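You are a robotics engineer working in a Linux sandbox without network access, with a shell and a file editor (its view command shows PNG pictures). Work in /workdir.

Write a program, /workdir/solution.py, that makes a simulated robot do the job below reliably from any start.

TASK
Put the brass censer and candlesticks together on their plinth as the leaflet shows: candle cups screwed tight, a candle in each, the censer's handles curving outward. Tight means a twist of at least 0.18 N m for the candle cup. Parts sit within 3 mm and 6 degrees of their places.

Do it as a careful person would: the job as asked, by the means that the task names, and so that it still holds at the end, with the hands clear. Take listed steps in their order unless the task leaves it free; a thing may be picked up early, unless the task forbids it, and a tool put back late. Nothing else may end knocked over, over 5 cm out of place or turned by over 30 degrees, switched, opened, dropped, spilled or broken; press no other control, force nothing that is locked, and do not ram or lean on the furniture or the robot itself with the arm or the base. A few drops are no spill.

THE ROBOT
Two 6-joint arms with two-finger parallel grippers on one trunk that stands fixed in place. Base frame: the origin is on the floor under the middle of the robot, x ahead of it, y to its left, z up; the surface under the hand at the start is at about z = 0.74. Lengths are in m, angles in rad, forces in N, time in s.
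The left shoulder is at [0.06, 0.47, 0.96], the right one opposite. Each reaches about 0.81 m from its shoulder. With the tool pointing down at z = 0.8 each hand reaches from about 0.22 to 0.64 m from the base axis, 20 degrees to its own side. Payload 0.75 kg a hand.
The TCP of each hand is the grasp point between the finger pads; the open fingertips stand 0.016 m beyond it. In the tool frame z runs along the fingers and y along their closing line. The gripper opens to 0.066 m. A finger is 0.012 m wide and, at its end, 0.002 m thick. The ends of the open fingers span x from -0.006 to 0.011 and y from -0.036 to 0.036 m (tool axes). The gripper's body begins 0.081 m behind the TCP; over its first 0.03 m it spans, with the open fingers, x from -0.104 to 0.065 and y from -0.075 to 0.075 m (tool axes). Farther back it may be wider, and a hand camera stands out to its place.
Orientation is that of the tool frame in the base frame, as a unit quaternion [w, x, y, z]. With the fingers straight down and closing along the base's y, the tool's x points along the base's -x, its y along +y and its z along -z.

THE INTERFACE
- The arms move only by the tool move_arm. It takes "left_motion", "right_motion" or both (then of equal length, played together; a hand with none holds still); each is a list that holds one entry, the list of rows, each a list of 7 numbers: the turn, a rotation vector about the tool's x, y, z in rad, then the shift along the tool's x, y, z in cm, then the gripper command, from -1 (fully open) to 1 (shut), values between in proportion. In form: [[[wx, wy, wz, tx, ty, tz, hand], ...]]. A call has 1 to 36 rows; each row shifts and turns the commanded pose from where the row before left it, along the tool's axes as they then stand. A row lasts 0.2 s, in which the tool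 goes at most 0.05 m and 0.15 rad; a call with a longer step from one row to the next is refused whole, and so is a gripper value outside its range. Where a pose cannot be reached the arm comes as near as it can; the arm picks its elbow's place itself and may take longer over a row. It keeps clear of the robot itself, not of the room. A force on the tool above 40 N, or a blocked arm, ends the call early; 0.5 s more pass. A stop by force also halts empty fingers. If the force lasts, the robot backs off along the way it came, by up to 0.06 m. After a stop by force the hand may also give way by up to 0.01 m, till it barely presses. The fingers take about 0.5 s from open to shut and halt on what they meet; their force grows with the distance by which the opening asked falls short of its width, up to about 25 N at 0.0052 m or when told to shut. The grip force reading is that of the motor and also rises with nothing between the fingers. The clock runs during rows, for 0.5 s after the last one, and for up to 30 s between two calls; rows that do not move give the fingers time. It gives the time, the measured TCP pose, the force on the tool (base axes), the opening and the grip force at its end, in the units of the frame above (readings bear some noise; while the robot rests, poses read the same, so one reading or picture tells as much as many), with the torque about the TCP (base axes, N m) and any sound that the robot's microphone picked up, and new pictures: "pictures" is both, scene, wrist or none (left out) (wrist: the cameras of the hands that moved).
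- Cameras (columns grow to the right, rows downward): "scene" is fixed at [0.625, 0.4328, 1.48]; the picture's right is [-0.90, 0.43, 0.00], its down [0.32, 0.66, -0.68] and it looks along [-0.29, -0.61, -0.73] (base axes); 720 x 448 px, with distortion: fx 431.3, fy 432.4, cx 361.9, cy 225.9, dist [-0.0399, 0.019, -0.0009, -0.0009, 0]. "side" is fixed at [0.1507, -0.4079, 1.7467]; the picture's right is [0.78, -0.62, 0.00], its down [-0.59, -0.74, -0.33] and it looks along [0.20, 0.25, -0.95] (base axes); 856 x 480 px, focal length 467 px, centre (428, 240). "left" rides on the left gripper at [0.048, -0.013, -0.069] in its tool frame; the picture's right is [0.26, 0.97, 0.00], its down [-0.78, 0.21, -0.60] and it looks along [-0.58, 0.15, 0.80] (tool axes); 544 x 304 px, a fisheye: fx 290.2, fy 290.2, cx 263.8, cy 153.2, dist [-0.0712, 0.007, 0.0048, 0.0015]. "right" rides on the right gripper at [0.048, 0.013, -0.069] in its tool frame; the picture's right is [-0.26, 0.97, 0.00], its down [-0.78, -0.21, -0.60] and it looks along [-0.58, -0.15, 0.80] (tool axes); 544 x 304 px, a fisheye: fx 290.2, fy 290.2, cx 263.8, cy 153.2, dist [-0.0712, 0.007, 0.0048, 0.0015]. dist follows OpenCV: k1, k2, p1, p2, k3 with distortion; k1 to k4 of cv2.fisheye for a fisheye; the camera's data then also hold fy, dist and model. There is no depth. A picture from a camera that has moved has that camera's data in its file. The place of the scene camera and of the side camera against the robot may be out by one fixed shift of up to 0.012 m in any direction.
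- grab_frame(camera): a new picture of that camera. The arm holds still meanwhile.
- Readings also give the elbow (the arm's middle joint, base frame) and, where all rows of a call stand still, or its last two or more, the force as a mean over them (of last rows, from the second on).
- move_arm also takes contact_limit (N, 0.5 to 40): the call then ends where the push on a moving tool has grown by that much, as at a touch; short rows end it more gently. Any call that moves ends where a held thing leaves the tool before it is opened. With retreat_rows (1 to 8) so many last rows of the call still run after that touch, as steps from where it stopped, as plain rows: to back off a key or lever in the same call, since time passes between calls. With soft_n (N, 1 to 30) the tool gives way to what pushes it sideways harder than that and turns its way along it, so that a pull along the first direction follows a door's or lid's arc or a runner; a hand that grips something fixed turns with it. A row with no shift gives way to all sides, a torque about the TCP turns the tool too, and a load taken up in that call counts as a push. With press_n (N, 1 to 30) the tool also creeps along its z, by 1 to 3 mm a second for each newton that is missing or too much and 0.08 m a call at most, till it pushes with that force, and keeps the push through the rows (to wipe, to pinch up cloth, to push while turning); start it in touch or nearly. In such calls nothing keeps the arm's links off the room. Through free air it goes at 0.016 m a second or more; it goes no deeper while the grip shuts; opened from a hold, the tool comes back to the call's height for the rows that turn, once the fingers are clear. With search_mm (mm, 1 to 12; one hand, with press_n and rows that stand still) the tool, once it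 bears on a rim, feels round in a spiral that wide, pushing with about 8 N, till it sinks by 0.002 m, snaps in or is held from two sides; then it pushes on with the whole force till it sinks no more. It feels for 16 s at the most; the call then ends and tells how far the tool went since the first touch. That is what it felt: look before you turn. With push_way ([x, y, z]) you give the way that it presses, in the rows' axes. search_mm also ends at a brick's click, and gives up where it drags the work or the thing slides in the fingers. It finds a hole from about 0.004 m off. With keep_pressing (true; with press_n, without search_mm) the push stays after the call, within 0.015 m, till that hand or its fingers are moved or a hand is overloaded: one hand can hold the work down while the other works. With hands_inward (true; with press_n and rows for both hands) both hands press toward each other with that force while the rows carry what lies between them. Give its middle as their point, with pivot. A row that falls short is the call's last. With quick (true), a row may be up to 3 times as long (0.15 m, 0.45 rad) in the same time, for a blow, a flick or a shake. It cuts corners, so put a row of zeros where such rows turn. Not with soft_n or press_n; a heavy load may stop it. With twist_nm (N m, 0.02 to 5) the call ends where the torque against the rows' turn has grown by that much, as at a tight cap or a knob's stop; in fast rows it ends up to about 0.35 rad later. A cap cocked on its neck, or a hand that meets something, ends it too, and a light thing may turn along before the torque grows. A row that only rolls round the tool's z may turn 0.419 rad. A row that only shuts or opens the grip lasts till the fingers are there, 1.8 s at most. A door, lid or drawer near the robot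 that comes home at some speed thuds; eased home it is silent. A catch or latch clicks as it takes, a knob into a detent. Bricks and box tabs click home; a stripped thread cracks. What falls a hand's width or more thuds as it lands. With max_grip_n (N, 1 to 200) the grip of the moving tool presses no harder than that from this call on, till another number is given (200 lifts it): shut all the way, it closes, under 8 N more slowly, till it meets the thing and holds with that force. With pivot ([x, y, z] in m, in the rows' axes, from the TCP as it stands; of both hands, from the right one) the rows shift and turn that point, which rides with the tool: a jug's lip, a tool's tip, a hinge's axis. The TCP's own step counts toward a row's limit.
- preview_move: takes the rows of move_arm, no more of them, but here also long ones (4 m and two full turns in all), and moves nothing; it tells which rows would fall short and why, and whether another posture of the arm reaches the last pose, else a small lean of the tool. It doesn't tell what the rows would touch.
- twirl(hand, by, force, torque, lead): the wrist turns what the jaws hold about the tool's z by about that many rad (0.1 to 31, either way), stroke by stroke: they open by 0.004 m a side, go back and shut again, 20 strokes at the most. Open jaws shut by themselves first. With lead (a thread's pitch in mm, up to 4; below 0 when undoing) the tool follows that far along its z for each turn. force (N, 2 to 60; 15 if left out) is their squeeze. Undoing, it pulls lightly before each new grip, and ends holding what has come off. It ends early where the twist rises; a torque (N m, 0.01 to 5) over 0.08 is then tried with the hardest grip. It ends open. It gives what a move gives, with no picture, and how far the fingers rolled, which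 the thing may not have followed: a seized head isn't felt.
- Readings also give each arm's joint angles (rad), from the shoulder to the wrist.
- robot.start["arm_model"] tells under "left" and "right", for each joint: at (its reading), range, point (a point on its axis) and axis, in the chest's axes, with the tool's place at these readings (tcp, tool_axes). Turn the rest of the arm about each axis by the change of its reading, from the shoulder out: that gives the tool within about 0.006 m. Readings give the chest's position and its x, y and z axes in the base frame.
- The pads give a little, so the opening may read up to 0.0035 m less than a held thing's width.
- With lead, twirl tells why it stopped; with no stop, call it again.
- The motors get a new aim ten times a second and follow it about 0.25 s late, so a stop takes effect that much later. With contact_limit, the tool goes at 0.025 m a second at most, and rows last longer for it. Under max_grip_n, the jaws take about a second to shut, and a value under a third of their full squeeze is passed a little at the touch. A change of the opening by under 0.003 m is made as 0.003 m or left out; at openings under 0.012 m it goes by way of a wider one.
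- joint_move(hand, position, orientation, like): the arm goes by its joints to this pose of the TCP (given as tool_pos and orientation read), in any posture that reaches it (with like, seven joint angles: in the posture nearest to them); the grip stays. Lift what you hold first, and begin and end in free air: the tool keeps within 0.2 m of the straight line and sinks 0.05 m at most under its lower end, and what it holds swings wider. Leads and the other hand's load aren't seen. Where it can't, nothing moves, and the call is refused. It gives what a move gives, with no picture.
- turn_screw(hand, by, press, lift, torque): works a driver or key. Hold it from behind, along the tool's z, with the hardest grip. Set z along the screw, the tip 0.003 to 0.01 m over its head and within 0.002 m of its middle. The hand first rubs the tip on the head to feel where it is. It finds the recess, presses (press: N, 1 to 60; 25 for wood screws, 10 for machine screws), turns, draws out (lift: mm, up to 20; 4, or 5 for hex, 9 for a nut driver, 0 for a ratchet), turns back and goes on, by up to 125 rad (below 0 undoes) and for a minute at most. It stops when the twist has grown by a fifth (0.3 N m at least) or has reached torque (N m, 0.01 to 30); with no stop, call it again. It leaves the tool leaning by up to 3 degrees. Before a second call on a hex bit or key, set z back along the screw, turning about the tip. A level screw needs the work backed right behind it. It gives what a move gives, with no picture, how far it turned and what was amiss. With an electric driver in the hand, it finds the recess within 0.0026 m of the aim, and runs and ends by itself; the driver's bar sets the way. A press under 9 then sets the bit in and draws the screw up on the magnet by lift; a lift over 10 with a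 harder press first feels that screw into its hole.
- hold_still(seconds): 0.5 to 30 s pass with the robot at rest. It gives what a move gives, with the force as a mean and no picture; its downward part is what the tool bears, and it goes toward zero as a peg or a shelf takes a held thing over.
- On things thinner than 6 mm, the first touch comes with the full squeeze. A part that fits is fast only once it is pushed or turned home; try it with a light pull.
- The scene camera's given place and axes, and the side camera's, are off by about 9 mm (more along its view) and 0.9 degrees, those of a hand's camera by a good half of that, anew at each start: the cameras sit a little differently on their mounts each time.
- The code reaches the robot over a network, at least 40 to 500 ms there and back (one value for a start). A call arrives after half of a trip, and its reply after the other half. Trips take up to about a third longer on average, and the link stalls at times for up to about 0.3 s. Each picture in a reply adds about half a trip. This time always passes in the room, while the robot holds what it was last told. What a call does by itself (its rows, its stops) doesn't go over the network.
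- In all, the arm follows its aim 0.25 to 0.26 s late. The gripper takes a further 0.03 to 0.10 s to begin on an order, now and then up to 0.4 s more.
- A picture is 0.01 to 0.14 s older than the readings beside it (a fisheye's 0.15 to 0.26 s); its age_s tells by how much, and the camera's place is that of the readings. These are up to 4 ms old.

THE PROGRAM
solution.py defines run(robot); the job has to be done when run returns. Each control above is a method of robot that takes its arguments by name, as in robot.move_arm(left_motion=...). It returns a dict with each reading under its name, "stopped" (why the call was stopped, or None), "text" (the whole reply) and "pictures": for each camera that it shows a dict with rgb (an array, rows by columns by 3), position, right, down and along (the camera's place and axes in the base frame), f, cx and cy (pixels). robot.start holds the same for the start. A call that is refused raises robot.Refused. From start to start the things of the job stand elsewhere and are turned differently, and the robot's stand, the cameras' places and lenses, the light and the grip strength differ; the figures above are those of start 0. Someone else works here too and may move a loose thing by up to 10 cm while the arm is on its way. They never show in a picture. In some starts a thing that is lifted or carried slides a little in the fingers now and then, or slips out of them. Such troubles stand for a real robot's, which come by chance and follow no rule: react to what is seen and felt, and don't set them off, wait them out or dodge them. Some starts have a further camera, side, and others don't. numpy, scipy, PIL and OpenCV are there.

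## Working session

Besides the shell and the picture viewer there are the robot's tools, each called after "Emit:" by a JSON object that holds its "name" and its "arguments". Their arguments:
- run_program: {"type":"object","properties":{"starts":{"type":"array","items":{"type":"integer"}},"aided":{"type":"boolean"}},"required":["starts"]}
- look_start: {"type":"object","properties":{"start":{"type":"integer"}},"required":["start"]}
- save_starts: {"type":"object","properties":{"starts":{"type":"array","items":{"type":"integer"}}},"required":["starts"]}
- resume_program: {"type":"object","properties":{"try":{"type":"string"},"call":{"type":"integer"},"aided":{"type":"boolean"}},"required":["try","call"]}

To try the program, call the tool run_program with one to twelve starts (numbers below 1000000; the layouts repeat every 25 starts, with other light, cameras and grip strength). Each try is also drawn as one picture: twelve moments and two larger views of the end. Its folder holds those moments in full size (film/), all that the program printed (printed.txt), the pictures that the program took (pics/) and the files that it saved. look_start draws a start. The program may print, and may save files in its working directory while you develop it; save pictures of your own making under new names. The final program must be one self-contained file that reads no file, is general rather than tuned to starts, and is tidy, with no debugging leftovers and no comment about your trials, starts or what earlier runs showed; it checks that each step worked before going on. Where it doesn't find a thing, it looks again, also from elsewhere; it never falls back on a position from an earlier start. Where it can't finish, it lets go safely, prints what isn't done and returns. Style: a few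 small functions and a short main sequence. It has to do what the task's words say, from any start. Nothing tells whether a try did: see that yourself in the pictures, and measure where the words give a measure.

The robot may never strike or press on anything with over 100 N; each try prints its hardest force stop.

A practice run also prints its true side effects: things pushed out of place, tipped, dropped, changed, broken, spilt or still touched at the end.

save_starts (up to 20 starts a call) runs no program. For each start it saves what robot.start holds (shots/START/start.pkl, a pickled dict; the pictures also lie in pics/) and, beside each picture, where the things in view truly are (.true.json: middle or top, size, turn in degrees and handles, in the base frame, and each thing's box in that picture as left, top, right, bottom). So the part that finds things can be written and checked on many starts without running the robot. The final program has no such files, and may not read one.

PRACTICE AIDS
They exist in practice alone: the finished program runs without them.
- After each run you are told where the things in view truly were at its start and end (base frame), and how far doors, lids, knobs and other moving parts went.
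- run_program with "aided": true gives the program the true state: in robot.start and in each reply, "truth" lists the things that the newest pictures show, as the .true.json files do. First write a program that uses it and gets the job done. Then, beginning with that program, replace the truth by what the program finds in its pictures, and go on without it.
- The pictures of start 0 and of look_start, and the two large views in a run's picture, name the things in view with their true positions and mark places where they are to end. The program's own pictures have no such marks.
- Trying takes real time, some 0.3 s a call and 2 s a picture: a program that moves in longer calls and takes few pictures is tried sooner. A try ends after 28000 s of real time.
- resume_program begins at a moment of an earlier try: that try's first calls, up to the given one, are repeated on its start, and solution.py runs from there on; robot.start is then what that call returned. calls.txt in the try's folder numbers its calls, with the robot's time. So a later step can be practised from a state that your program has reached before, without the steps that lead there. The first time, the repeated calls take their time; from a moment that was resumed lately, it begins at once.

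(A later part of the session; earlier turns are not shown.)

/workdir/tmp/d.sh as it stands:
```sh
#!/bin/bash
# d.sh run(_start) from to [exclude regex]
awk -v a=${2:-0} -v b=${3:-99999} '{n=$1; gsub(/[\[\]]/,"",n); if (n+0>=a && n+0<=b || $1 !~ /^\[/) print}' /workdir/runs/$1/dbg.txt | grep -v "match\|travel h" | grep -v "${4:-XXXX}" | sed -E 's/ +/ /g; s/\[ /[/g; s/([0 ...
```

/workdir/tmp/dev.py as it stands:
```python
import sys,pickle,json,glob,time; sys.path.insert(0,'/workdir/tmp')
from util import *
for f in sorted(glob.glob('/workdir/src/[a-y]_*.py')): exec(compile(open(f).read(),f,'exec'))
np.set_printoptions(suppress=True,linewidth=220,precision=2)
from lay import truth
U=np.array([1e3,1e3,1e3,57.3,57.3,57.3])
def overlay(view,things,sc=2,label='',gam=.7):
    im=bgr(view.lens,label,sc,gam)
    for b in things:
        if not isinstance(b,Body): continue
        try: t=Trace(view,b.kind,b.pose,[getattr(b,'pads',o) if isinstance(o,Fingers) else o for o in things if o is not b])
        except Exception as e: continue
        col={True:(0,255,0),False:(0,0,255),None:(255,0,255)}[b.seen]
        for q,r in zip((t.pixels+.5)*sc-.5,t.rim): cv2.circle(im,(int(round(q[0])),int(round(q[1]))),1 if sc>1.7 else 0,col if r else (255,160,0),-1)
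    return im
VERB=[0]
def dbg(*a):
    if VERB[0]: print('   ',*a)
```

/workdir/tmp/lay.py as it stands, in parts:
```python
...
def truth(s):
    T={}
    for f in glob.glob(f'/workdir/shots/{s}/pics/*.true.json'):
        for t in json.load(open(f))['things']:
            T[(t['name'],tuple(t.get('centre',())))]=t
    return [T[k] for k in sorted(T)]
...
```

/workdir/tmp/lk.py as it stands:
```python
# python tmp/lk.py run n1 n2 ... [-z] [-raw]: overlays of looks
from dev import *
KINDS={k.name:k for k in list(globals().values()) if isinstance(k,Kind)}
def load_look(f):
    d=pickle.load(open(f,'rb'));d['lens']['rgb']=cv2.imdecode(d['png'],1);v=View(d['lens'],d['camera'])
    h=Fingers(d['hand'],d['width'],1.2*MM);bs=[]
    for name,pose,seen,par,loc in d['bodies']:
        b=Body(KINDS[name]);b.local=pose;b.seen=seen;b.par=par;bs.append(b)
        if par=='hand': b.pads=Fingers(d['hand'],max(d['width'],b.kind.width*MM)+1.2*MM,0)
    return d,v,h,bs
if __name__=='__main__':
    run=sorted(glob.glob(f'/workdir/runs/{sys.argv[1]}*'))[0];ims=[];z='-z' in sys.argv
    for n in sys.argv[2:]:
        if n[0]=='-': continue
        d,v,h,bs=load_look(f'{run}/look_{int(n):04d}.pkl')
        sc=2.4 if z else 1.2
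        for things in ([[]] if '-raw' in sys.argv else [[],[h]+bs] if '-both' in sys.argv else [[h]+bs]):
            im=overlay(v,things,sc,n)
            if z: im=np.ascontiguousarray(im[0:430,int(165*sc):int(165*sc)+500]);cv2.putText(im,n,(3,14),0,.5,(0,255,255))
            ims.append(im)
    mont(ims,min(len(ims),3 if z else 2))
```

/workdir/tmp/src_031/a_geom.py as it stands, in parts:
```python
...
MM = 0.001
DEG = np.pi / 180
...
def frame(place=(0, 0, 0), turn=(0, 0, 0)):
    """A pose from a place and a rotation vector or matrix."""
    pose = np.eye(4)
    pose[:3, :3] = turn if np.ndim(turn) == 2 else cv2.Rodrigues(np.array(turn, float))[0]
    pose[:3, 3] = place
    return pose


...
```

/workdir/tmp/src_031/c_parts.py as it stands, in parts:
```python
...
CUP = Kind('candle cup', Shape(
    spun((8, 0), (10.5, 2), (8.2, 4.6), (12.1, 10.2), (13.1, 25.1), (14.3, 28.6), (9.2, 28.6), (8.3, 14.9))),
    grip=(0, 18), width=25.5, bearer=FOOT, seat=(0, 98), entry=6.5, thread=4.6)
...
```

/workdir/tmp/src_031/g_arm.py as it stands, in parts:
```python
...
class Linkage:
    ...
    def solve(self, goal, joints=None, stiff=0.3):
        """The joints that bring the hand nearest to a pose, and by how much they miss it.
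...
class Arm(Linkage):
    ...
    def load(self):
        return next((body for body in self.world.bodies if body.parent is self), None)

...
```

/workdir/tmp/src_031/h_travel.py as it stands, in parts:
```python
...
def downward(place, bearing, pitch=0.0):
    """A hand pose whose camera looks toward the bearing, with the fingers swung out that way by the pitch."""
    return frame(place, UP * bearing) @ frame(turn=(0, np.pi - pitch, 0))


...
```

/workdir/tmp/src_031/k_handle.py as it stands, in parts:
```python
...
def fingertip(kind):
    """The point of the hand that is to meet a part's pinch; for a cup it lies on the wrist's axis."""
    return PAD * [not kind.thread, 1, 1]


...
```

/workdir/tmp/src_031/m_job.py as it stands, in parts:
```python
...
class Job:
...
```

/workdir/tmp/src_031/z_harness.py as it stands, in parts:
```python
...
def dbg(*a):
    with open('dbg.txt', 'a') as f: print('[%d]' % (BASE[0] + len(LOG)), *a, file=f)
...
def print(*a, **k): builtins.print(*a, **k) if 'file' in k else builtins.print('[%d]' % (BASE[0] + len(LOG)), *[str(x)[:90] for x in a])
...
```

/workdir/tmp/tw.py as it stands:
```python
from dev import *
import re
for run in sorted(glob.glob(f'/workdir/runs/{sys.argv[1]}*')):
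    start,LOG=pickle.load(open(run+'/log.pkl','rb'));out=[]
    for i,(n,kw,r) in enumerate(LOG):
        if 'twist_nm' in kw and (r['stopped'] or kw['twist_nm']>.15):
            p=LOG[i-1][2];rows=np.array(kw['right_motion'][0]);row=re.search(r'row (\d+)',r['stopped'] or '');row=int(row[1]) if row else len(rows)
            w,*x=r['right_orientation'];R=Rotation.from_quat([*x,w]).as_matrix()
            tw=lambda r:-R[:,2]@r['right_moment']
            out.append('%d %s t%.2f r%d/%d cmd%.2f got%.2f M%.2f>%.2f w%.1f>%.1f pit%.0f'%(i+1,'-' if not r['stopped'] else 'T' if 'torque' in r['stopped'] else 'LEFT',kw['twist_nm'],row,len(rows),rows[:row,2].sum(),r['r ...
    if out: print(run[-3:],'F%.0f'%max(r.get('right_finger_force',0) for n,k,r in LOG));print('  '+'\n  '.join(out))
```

```bash
cd /workdir; for r in 164:1330:1500 168:1150:1230 170:1000:1110; do IFS=: read s a b <<< "$r"; echo == $s; tmp/d.sh 031_start$s $a $b "look \|line\|down\|pick off\|TROUBLE\|state\|torque grew" | cut -c1-100; done
```

```text
== 164
[1330] closed 24.0 32.9
[1340] closed 24.6 32.9
[1343] stroke 38% turns False 2 24.6 [0.6 1.0 0.5 -0.2 1.5 1.1] [-0.4 -0.4 96.5]
[1351] closed 24.4 33.1
[1354] stroke 39% turns False 7 24.4 [0.6 1.0 0.5 -0.2 1.5 1.1] [-0.3 -0.5 96.1]
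[1362] closed 24.8 32.9
[1364] stroke 21% turns True -11 24.8 [0.5 0.8 0.8 -0.0 1.2 -0.0] [-0.3 -0.4 95.5]
[1381] closed 24.8 32.7
[1383] firm False 20 33 370 25.6
[1392] closed 25.2 32.9
[1394] STOP move_arm stopped in row 24 (right hand): the held thing left the tool; the commanded pos
[1409] closed 24.6 33.2
[1411] STOP move_arm stopped in row 26 (right hand): the held thing left the tool; the commanded pos
[1426] closed 24.8 33.2
[1428] stroke 1% turns True -7 24.6 [0.5 0.9 0.6 -0.0 1.4 -0.0] [0.1 0.0 94.2]
[1435] closed 25.4 33.2
[1437] firm False 22 30 389 24.6
[1446] closed 25.2 33.1
[1448] STOP move_arm stopped in row 29 (right hand): the held thing left the tool; the commanded pos
[1463] closed 24.6 32.4
[1465] stroke 2% turns True -11 24.6 [0.5 0.9 0.6 -0.0 1.4 0.0] [0.0 0.0 94.4]
[1477] closed 25.2 33.1
[1479] firm True 22 -2 12 25.2
[1484] left candle cup True [-0.0 -0.0 -3.3] 0.1
[1484] near left candle cup cost 0.1 (0, 0, array([0.2, -0.0, 0.7]))
== 168
[1152] stroke 47% turns False 5 24.9 [0.8 0.3 1.7 -0.0 1.0 -0.0] [0.7 -0.2 96.5]
[1154] stroke 95% turns False 8 24.4 [0.8 0.3 1.7 -0.0 1.0 2.8 ] [0.7 -0.2 96.5]
[1162] closed 24.6 30.2
[1165] stroke 47% turns False 5 24.6 [0.8 0.3 1.7 -0.0 1.0 -0.0] [0.5 -0.3 96.0]
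[1167] stroke 88% turns True -12 24.4 [0.8 0.3 1.7 -0.0 1.0 2.4] [0.5 -0.3 96.0]
[1175] closed 25.2 29.9
[1177] firm False 22 16 388 24.6
[1184] closed 25.2 30.4
[1186] STOP move_arm stopped in row 29 (right hand): the held thing left the tool; the commanded pos
[1202] closed 24.6 30.4
[1204] STOP move_arm stopped in row 33 (right hand): the held thing left the tool; the commanded pos
[1220] closed 24.9 30.2
[1222] stroke 3% turns True -6 24.6 [0.8 0.3 1.7 -0.0 1.1 0.0] [-0.3 0.1 94.9]
[1229] closed 25.2 30.0
== 170
[1000] stroke 47% turns False 6 24.8 [0.7 0.5 1.4 -0.0 1.2 -0.0] [-0.4 -0.7 96.7]
[1002] stroke 95% turns False 7 24.5 [0.7 0.5 1.4 -0.0 1.1 2.8] [-0.4 -0.7 96.7]
[1010] closed 25.2 33.0
[1013] stroke 47% turns False 5 24.8 [0.7 0.5 1.4 -0.0 1.2 -0.0] [-0.4 -0.7 95.9]
[1015] stroke 87% turns True -4 24.5 [0.7 0.5 1.4 -0. 1.2 2.3] [-0.4 -0.7 95.9]
[1026] closed 25.5 33.6
[1028] firm False 22 29 382 24.5
[1034] closed 25.2 32.9
[1036] STOP move_arm stopped in row 23 (right hand): the held thing left the tool; the commanded pos
[1052] closed 24.5 33.1
[1054] stroke 2% turns True -2 24.5 [0.7 0.5 1.4 -0.0 1.1 0.0] [-0.3 0.0 94.4]
[1063] closed 25.2 32.5
[1065] firm False 22 18 384 24.5
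[1073] closed 24.8 32.8
[1075] STOP move_arm stopped in row 23 (right hand): the held thing left the tool; the commanded pos
[1090] closed 25.2 33.2
[1092] stroke 1% turns True -5 25.2 [0.7 0.5 1.4 -0.0 1.1 0.5] [-0.2 0.2 94.6]
[1100] closed 25.2 33.1
[1102] firm True 22 -7 9 25.2
[1107] left candle cup True [0.4 -0.2 -3.2] 0.2
[1107] near left candle cup cost 0.1 (0, 0, array([0.2, 0. , 0.7]))
```

```bash
cd /workdir/tmp; python tw.py 031 | cut -c1-90
```

```text
160 F34
  1302 T t0.10 r7/36 cmd0.08 got0.06 M-0.01>-0.00 w25.3>25.3 pit16
  1318 - t0.22 r26/26 cmd0.38 got0.43 M-0.11>-0.07 w25.8>25.8 pit17
  1329 T t0.10 r5/36 cmd0.04 got0.02 M-0.13>-0.01 w25.1>24.8 pit19
  1341 - t0.22 r27/27 cmd0.38 got0.40 M-0.14>-0.02 w25.8>25.8 pit18
  1542 T t0.10 r9/36 cmd0.13 got0.11 M-0.07>-0.03 w24.8>24.8 pit19
  1553 - t0.21 r3/3 cmd-0.00 got0.00 M-0.02>0.00 w25.3>25.3 pit19
  1587 T t0.10 r10/36 cmd0.13 got0.08 M0.01>-0.02 w25.5>25.5 pit18
  1595 - t0.20 r26/26 cmd0.37 got0.40 M-0.02>0.17 w25.3>24.6 pit18
  1604 LEFT t0.10 r25/36 cmd0.96 got1.11 M0.30>0.04 w25.3>0.0 pit18
  1621 T t0.10 r8/26 cmd0.20 got0.17 M-0.00>0.02 w25.3>24.6 pit14
  1634 - t0.22 r26/26 cmd0.38 got0.38 M-0.05>0.37 w25.3>24.8 pit15
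  1650 LEFT t0.10 r27/36 cmd1.16 got1.29 M-0.09>-0.01 w25.3>0.0 pit14
  1667 T t0.10 r9/26 cmd0.25 got0.25 M-0.06>-0.04 w25.3>24.6 pit13
  1688 - t0.22 r26/26 cmd0.38 got0.39 M0.03>0.42 w25.5>24.6 pit15
  1698 LEFT t0.10 r26/36 cmd1.16 got1.31 M-0.03>-0.01 w25.3>0.0 pit13
  1718 T t0.10 r9/26 cmd0.25 got0.15 M-0.03>-0.06 w25.3>24.6 pit13
  1728 - t0.22 r26/26 cmd0.38 got0.38 M-0.02>0.38 w25.3>24.6 pit14
  1737 LEFT t0.10 r25/36 cmd1.10 got1.17 M0.14>0.01 w25.3>0.0 pit13
  1758 LEFT t0.10 r23/28 cmd0.99 got1.12 M-0.08>-0.00 w25.3>0.0 pit14
  1776 T t0.10 r11/28 cmd0.35 got0.32 M-0.08>0.01 w25.3>24.6 pit13
  1792 - t0.22 r26/26 cmd0.38 got0.40 M-0.01>0.27 w25.3>24.6 pit14
  1801 LEFT t0.10 r29/36 cmd1.32 got1.45 M-0.10>-0.01 w25.3>0.0 pit13
161 F34
  976 T t0.10 r9/31 cmd0.56 got0.52 M0.08>-0.09 w24.7>24.7 pit3
  987 T t0.22 r8/26 cmd0.09 got0.04 M-0.02>-0.02 w25.0>25.0 pit3
  1128 T t0.10 r13/31 cmd0.77 got0.70 M0.10>-0.09 w25.2>25.2 pit3
  1138 T t0.22 r8/26 cmd0.09 got0.05 M-0.02>-0.01 w24.6>24.5 pit4
162 F29
  1111 T t0.10 r8/31 cmd0.50 got0.46 M0.11>-0.11 w25.5>25.5 pit2
  1121 T t0.22 r16/26 cmd0.28 got0.23 M-0.00>-0.03 w25.5>25.2 pit2
  1259 T t0.10 r7/31 cmd0.44 got0.40 M0.08>-0.15 w25.5>25.5 pit2
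  1271 - t0.22 r26/26 cmd0.40 got0.38 M0.04>0.35 w25.5>24.5 pit2
  1280 T t0.10 r5/36 cmd0.03 got0.00 M0.01>-0.00 w25.2>25.2 pit2
  1289 T t0.22 r6/26 cmd0.05 got0.00 M0.03>0.00 w25.5>25.5 pit2
163 F25
  1132 T t0.10 r14/32 cmd0.82 got0.82 M0.04>0.01 w24.8>24.8 pit12
  1142 T t0.22 r15/26 cmd0.25 got0.18 M0.07>-0.02 w25.2>25.6 pit13
  1292 T t0.10 r4/31 cmd0.26 got0.20 M0.27>-0.06 w24.8>24.8 pit5
  1303 T t0.22 r17/26 cmd0.30 got0.27 M-0.02>-0.05 w25.6>24.5 pit6
164 F34
  1176 T t0.10 r34/36 cmd1.58 got1.61 M-0.06>-0.01 w25.2>25.2 pit6
  1185 - t0.22 r26/26 cmd0.40 got0.41 M-0.01>0.07 w25.4>25.4 pit4
  1205 T t0.10 r3/36 cmd0.01 got0.01 M-0.03>-0.03 w24.4>24.4 pit4
  1215 - t0.22 r26/26 cmd0.40 got0.41 M-0.03>0.06 w24.4>24.4 pit4
  1288 T t0.10 r5/36 cmd0.03 got0.01 M0.04>-0.07 w25.4>25.4 pit7
  1304 - t0.21 r26/26 cmd0.39 got0.40 M0.02>0.00 w25.4>25.4 pit8
  1364 T t0.10 r31/36 cmd1.34 got1.34 M0.07>-0.11 w24.8>24.8 pit10
  1383 - t0.20 r26/26 cmd0.38 got0.37 M-0.03>0.33 w24.8>25.6 pit10
  1394 LEFT t0.10 r24/36 cmd0.88 got0.88 M-0.03>-0.07 w25.2>0.0 pit11
  1411 LEFT t0.10 r26/26 cmd1.00 got1.03 M0.06>0.01 w24.6>0.0 pit8
  1428 T t0.10 r5/24 cmd0.08 got0.02 M0.01>-0.07 w24.6>24.6 pit6
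  1437 - t0.22 r26/26 cmd0.39 got0.39 M0.00>0.30 w25.4>24.6 pit4
  1448 LEFT t0.10 r29/36 cmd1.32 got1.31 M0.03>-0.03 w25.2>0.0 pit6
  1465 T t0.10 r5/26 cmd0.07 got0.04 M-0.01>-0.11 w24.6>24.6 pit5
  1479 T t0.22 r6/26 cmd0.04 got0.01 M0.04>-0.02 w25.2>25.2 pit4
  1669 T t0.10 r10/31 cmd0.62 got0.55 M0.09>-0.20 w24.4>24.4 pit2
  1679 T t0.22 r12/26 cmd0.18 got0.13 M-0.06>0.01 w24.8>24.6 pit3
165 F26
  1197 T t0.10 r17/31 cmd0.96 got0.90 M0.08>-0.13 w25.3>24.6 pit3
  1212 T t0.22 r8/26 cmd0.09 got0.05 M0.02>-0.06 w25.1>25.1 pit4
  1354 T t0.10 r14/31 cmd0.82 got0.77 M0.14>-0.16 w25.5>24.5 pit3
  1365 T t0.22 r18/26 cmd0.32 got0.27 M-0.03>-0.04 w25.5>24.6 pit4
166 F34
  1024 T t0.10 r14/31 cmd0.82 got0.72 M0.03>-0.12 w25.3>24.6 pit4
  1034 T t0.22 r17/26 cmd0.30 got0.26 M0.00>-0.15 w25.3>24.6 pit4
  1226 T t0.10 r4/31 cmd0.26 got0.19 M0.38>-0.07 w24.0>24.3 pit5
  1236 T t0.22 r7/26 cmd0.07 got0.02 M0.05>0.05 w25.0>25.0 pit5
167 F34
  1406 T t0.10 r5/31 cmd0.32 got0.26 M0.22>-0.08 w25.2>25.2 pit4
  1416 T t0.22 r16/26 cmd0.27 got0.22 M-0.02>-0.07 w25.2>24.5 pit4
  1565 T t0.10 r9/31 cmd0.56 got0.46 M0.01>-0.14 w25.2>25.2 pit4
  1576 T t0.22 r13/26 cmd0.21 got0.16 M-0.02>0.00 w25.2>24.5 pit4
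168 F31
  1167 T t0.10 r15/31 cmd0.87 got0.81 M0.06>-0.12 w24.6>24.4 pit2
  1177 - t0.22 r26/26 cmd0.40 got0.39 M0.04>0.16 w25.2>24.6 pit2
  1186 LEFT t0.10 r29/36 cmd1.12 got1.10 M-0.05>0.00 w25.2>0.0 pit3
  1204 LEFT t0.10 r33/36 cmd1.38 got1.34 M0.01>-0.07 w24.6>0.0 pit3
  1222 T t0.10 r11/36 cmd0.18 got0.13 M-0.04>-0.06 w24.9>24.6 pit3
  1231 - t0.22 r26/26 cmd0.40 got0.39 M0.03>0.13 w25.2>24.6 pit4
  1239 T t0.10 r6/36 cmd0.05 got0.00 M-0.02>-0.07 w24.6>24.6 pit4
  1247 T t0.22 r10/26 cmd0.13 got0.07 M-0.02>-0.07 w24.6>24.9 pit4
  1399 T t0.10 r8/31 cmd0.50 got0.46 M0.15>-0.07 w24.4>24.4 pit2
  1410 T t0.22 r6/26 cmd0.05 got0.01 M-0.01>-0.02 w24.6>24.6 pit2
169 F34
  1043 T t0.10 r18/31 cmd0.99 got0.88 M0.11>-0.05 w25.3>25.3 pit10
  1054 T t0.22 r11/26 cmd0.15 got0.11 M0.04>-0.03 w24.8>24.8 pit9
  1198 T t0.10 r11/31 cmd0.67 got0.60 M0.07>-0.15 w24.4>24.4 pit5
  1208 T t0.22 r10/26 cmd0.13 got0.07 M-0.02>-0.14 w24.6>24.4 pit6
170 F34
  1015 T t0.10 r14/31 cmd0.82 got0.76 M0.03>-0.04 w24.5>24.5 pit0
  1028 - t0.22 r26/26 cmd0.40 got0.38 M0.05>0.29 w25.5>24.5 pit1
  1036 LEFT t0.10 r23/36 cmd0.75 got0.68 M0.08>-0.01 w25.2>0.0 pit0
  1054 T t0.10 r7/36 cmd0.07 got0.03 M-0.03>-0.02 w24.5>24.5 pit1
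  1065 - t0.22 r26/26 cmd0.40 got0.38 M0.01>0.18 w25.2>24.5 pit1
  1075 LEFT t0.10 r23/36 cmd0.75 got0.70 M0.15>-0.05 w24.8>0.0 pit2
  1092 T t0.10 r6/36 cmd0.06 got0.02 M-0.02>-0.05 w25.2>25.2 pit1
  1102 T t0.22 r7/26 cmd0.06 got0.01 M0.02>-0.07 w25.2>25.2 pit1
  1248 T t0.10 r22/31 cmd1.14 got1.10 M0.02>-0.05 w25.5>25.5 pit2
  1260 T t0.22 r19/26 cmd0.34 got0.30 M-0.01>-0.07 w25.2>24.5 pit2
171 F25
  1137 T t0.10 r10/31 cmd0.62 got0.57 M0.05>-0.06 w25.5>25.2 pit2
  1153 - t0.22 r26/26 cmd0.40 got0.39 M0.03>0.13 w25.2>25.2 pit2
  1164 T t0.10 r5/36 cmd0.03 got0.00 M0.00>-0.02 w24.8>24.8 pit2
  1172 T t0.22 r5/26 cmd0.03 got0.00 M0.00>-0.00 w25.2>25.2 pit2
  1314 T t0.10 r13/31 cmd0.77 got0.71 M0.06>-0.04 w25.5>24.5 pit2
  1325 T t0.22 r13/26 cmd0.20 got0.16 M-0.04>0.01 w25.2>24.8 pit2
```

```bash
cd /workdir/tmp; python - <<'E'
import glob,re,numpy as np
for f in sorted(glob.glob('/workdir/runs/0[23][017]*/dbg.txt')):
    v=[int(m) for m in re.findall(r'turns False (-?\d+)',open(f).read())]
    if v: print(f[14:-8],'n%d med %d p10 %d p90 %d'%(len(v),np.median(v),np.percentile(v,10),np.percentile(v,90)),end=' | ')
print()
from lay import truth
for s in range(25):
    t=truth(s); 
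    p=[x for x in (t if isinstance(t,list) else t.values())]
    if s==0: print(str(t)[:400])
    break
E
cat lay.py
```

```text
020_start104 n16 med 1 p10 -1 p90 6 | 020_start105 n17 med 5 p10 0 p90 10 | 020_start106 n16 med 4 p10 2 p90 8 | 020_start107 n17 med 4 p10 -1 p90 9 | 020_start108 n18 med 10 p10 2 p90 13 | 020_start109 n18 med 6 p10 2 p90 11 | 020_start111 n16 med 2 p10 -2 p90 8 | 020_start112 n17 med 8 p10 3 p90 10 | 020_start113 n19 med 4 p10 -1 p90 12 | 020_start114 n14 med 4 p10 0 p90 7 | 020_start115 n16 med 7 p10 4 p90 10 | 027_start125 n17 med 6 p10 3 p90 11 | 027_start126 n16 med 4 p10 0 p90 13 | 027_start127 n17 med 3 p10 0 p90 8 | 027_start128 n18 med 6 p10 1 p90 9 | 027_start129 n17 med 6 p10 3 p90 9 | 027_start130 n17 med 5 p10 1 p90 9 | 027_start131 n16 med 5 p10 -1 p90 8 | 027_start132 n17 med 5 p10 0 p90 9 | 031_start160 n15 med 5 p10 -3 p90 7 | 031_start161 n16 med 5 p10 -2 p90 9 | 031_start162 n16 med 8 p10 4 p90 12 | 031_start163 n18 med 5 p10 0 p90 8 | 031_start164 n19 med 4 p10 1 p90 7 | 031_start165 n16 med 6 p10 3 p90 9 | 031_start166 n18 med 9 p10 1 p90 14 | 031_start167 n18 med 6 p10 3 p90 8 | 031_start168 n17 med 7 p10 1 p90 9 | 031_start169 n16 med 5 p10 3 p90 8 | 031_start170 n16 med 5 p10 0 p90 9 | 031_start171 n16 med 6 p10 4 p90 10 | 
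[{'name': 'candle cup', 'centre': [0.48, 0.147, 0.758], 'size': [0.026, 0.026, 0.029], 'yaw': -92.0, 'tilt': 0, 'foot_top_z': [0.744, 0.773], 'box': [310, 138, 335, 170]}, {'name': 'candlestick foot', 'centre': [0.317, 0.074, 0.796], 'size': [0.05, 0.05, 0.104], 'yaw': -92.0, 'tilt': 0, 'foot_top_z': [0.744, 0.848], 'box': [267, -31, 338, 32]}, {'name': 'candlestick foot', 'centre': [0.321, 0.184,
import json,glob,pickle,numpy as np,cv2
def truth(s):
    T={}
    for f in glob.glob(f'/workdir/shots/{s}/pics/*.true.json'):
        for t in json.load(open(f))['things']:
            T[(t['name'],tuple(t.get('centre',())))]=t
    return [T[k] for k in sorted(T)]
if __name__=='__main__':
  ims=[]
  for s in range(25):
    d=pickle.load(open(f'/workdir/shots/{s}/start.pkl','rb'))
    T=truth(s)
    print(s,' '.join(f"{t['name'].split()[-1][:4]}({t['centre'][0]:.3f},{t['centre'][1]:.3f},{t['yaw']:.0f})" for t in T if t['name'].split()[-1] in('plinth','bowl','lid','pedestal','finial','cup','handle')), T[-1]['foot_top_z'], d['left_tool_pos'],d['right_tool_pos'],d['chest position'])
    im=np.full((250,550,3),255,np.uint8)
    P=lambda x,y:(int((0.35-y)*500),int((0.68-x)*500))
    for t in T:
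        a=np.radians(t['yaw']);R=np.array([[np.cos(a),-np.sin(a)],[np.sin(a),np.cos(a)]])
        c=np.array([[1,1],[1,-1],[-1,-1],[-1,1]])*np.array(t['size'][:2])/2@R.T+t['centre'][:2]
        cv2.polylines(im,[np.int32([P(*p) for p in c])],True,(0,0,0))
        cv2.putText(im,t['name'].split()[-1][:3],P(*t['centre'][:2]),0,0.35,(0,0,255))
    cv2.putText(im,str(s),(5,15),0,0.5,(255,0,0)); im[0]=0; im[:,0]=0
    ims.append(im)
  ims+= [ims[0]*0]*2
  cv2.imwrite('/workdir/tmp/a.png',np.vstack([np.hstack(ims[i*3:i*3+3]) for i in range(9)]))
  print(set((t['name'],tuple(t['size'])) for s in range(40) for t in truth(s)))
```

```bash
cd /workdir/tmp; cat feas.py | head -40; python - <<'E'
from lay import *
o=[]
for s in range(25):
    p=[t for t in truth(s) if 'plinth' in t['name']][0]; a=np.radians(p['yaw']); c=np.array(p['centre'][:2])
    F=[c+k*.1123*np.array([np.cos(a),np.sin(a)]) for k in (-1,1)]
    d=[np.hypot(*(f-[.06,-.47])) for f in F]; o.append((round(max(d),3),round(min(d),3),s))
print(sorted(o))
E
```

```text
from lk import *
import re
def world_at(run,n):
    start,LOG=pickle.load(open(run+'/log.pkl','rb'))
    class R: pass
    R.start=start;job=Job(R)
    f=[f for f in sorted(glob.glob(run+'/look_*.pkl')) if int(f[-8:-4])<=n][-1];d=pickle.load(open(f,'rb'))
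    bs=[job.world.put(Body(KINDS[b[0]]),None,b[1],spread_of(1,1)) for b in d['bodies']]
    for b,e in zip(bs,d['bodies']):
        if isinstance(e[3],int): job.world.put(b,bs[e[3]],e[1],spread_of(1,1))
    job.fitted=[b for b in bs if b.parent is not None and b.root.kind is PLINTH]
    z=np.load(run+'/bare.npz');grid=np.stack(np.meshgrid(np.arange(0.15,0.56,.004),np.arange(-.2,.2,.004),[TABLE+.002]),-1)[:,:,0]
    job.bare=grid[(z['room'][1:-1,1:-1]*.004>.042)&(grid[...,0]>.28)]
    d0=pickle.load(open([f for f in sorted(glob.glob(run+'/look_*.pkl')) if int(f[-8:-4])<=int(re.findall(r'\[(\d+)\] state saved',open(run+'/dbg.txt').read())[0])][-1],'rb'))
    job.world.pegs=[b[1][:3,3]+UP*h for b in d0['bodies'] if KINDS[b[0]] in PEGGED for h in (.005,.015,.025)]
    job.bare=np.vstack([job.bare]+[b[1][:3,3] for b in d0['bodies'] if KINDS[b[0]] in (PEDESTAL,BOWL,LID,FOOT) and any(p.kind.name==b[0] for p in job.fitted)])
    return job
if __name__=='__main__':
  rng=np.random.default_rng(1)
  for run in sorted(glob.glob('/workdir/runs/020*'))[int(sys.argv[2])::int(sys.argv[3])]:
    out=[];t=time.time()
    for n,name in re.findall(r'\[(\d+)\] state saved (.*)',open(run+'/dbg.txt').read()):
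        if name not in sys.argv[1].split(','): continue
        job=world_at(run,int(n));kind=KINDS[name]
        ps=[p for p in job.world.of_kind(kind) if p not in job.fitted]
        if not ps or not job.free_seats(kind): continue
        bearer,seat=job.free_seats(kind)[0];part=ps[0];P=part.pose
        for mode in (['nose','side'] if kind is HANDLE else ['lie']):
            if mode=='nose': pose=P@frame((.004,0,.024),(0,104*DEG,0))
            else:
                for _ in range(50):
                    a=rng.uniform(0,6.3);part.parent=None;part.local=frame(turn=UP*a)@frame(turn=(rng.choice([-1,1])*np.pi/2,0,0) if mode=='side' else (0,np.pi/2,0))
                    pose=resting(part,np.r_[P[:2,3]+.05*np.array([np.cos(a+1),np.sin(a+1)]),TRAY]);part.local=pose
                    if KDTree(Room(job.world,part).dots).query(part.dots)[0].min()>.004: break
                pose=levelled(kind,pose)
            part.parent=None;part.local=pose;pl=Planner(job.right,part)
            c,g,goal,par=job.routes(pl,pose,bearer,seat)
            s='%s/%s %.0f'%(short(part) if 0 else name[-4:],mode[0],min(c,99))+('(%d,%d%s%s)'%(tilt(pose@g)/DEG,tilt(goal@g)/DEG,'c' if (goal@g)[2,0]<0 else '', 'R' if par is not bearer else '') if c<20 else '')
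            if c>7 or part.place[1]>-.1:
                arm=job.left if part.place[1]>-.1 else job.right;gv=Planner(arm,part);rest=resting(kind,part.pose)
[(np.float64(0.443), np.float64(0.294), 11), (np.float64(0.455), np.float64(0.4), 8), (np.float64(0.456), np.float64(0.439), 5), (np.float64(0.463), np.float64(0.409), 1), (np.float64(0.475), np.float64(0.421), 20), (np.float64(0.476), np.float64(0.375), 22), (np.float64(0.479), np.float64(0.406), 18), (np.float64(0.485), np.float64(0.325), 19), (np.float64(0.503), np.float64(0.375), 7), (np.float64(0.52), np.float64(0.441), 16), (np.float64(0.521), np.float64(0.422), 3), (np.float64(0.525), np.float64(0.343), 6), (np.float64(0.525), np.float64(0.467), 24), (np.float64(0.527), np.float64(0.479), 12), (np.float64(0.529), np.float64(0.482), 21), (np.float64(0.534), np.float64(0.429), 15), (np.float64(0.548), np.float64(0.395), 2), (np.float64(0.55), np.float64(0.452), 4), (np.float64(0.555), np.float64(0.341), 17), (np.float64(0.555), np.float64(0.408), 13), (np.float64(0.564), np.float64(0.343), 9), (np.float64(0.567), np.float64(0.41), 0), (np.float64(0.57), np.float64(0.367), 23), (np.float64(0.596), np.float64(0.371), 14), (np.float64(0.618), np.float64(0.411), 10)]
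```

```bash
cd /workdir/tmp; cat > arcs.py <<'E'
from dev import *
start,LOG=pickle.load(open('/workdir/runs/031_start160/log.pkl','rb'))
class R: pass
R.start=start;job=Job(R);arm=job.right
for d in (.53,.55,.57,.596,.618,.64):
    c=np.array([.06+d*np.cos(.4),-.47+d*np.sin(.4),.856]);o=[]
    for pitch in (0,7,14,21,30):
        Q=[]
        for a in range(0,181,5):
            g=downward(np.array([0,0,18])*MM,.4+a*DEG,pitch*DEG)@frame(-fingertip(CUP))
            j,m=arm.solve(frame(c)@g); Q.append(j[2] if m<.3*MM else 0)
        Q=np.array(Q); o.append('%2d°: q%.2f ±%d/±%d'%(pitch,Q[0],5*(Q>.48).sum()-5,5*(Q>.65).sum()-5))
    print(d,' | '.join(o))
E
python arcs.py; grep -h "plan candle cup" ../runs/031*/dbg.txt | cut -c1-60 | sort | awk '{print $6,$7,$8}' | tr '\n' ';'
```

```text
0.53  0°: q1.11 ±170/±170 |  7°: q1.28 ±165/±165 | 14°: q1.43 ±165/±165 | 21°: q1.57 ±140/±125 | 30°: q1.73 ±120/±115
0.55  0°: q0.95 ±170/±170 |  7°: q1.15 ±170/±170 | 14°: q1.32 ±135/±120 | 21°: q1.46 ±115/±110 | 30°: q1.63 ±105/±100
0.57  0°: q0.74 ±170/±170 |  7°: q0.99 ±130/±105 | 14°: q1.19 ±105/±95 | 21°: q1.35 ±100/±90 | 30°: q1.53 ±95/±90
0.596  0°: q0.00 ±-5/±-5 |  7°: q0.74 ±65/±40 | 14°: q0.99 ±75/±65 | 21°: q1.19 ±80/±70 | 30°: q1.39 ±80/±75
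0.618  0°: q0.00 ±-5/±-5 |  7°: q0.00 ±-5/±-5 | 14°: q0.78 ±50/±35 | 21°: q1.02 ±60/±55 | 30°: q1.25 ±70/±65
0.64  0°: q0.00 ±-5/±-5 |  7°: q0.00 ±-5/±-5 | 14°: q0.00 ±-5/±-5 | 21°: q0.82 ±40/±30 | 30°: q1.10 ±55/±50
1.8 7 7;0.2 0 1;0.2 0 0;0.2 0 0;0.2 0 0;2.8 14 14;0.5 0 0;1.9 7 7;0.3 0 1;0.4 0 0;0.2 0 0;0.2 0 0;0.2 0 1;0.3 0 0;0.2 0 0;0.2 0 0;0.2 0 0;0.2 0 0;0.2 0 0;0.2 0 0;0.2 0 0;0.4 0 0;1.8 7 7;0.2 0 1;
```

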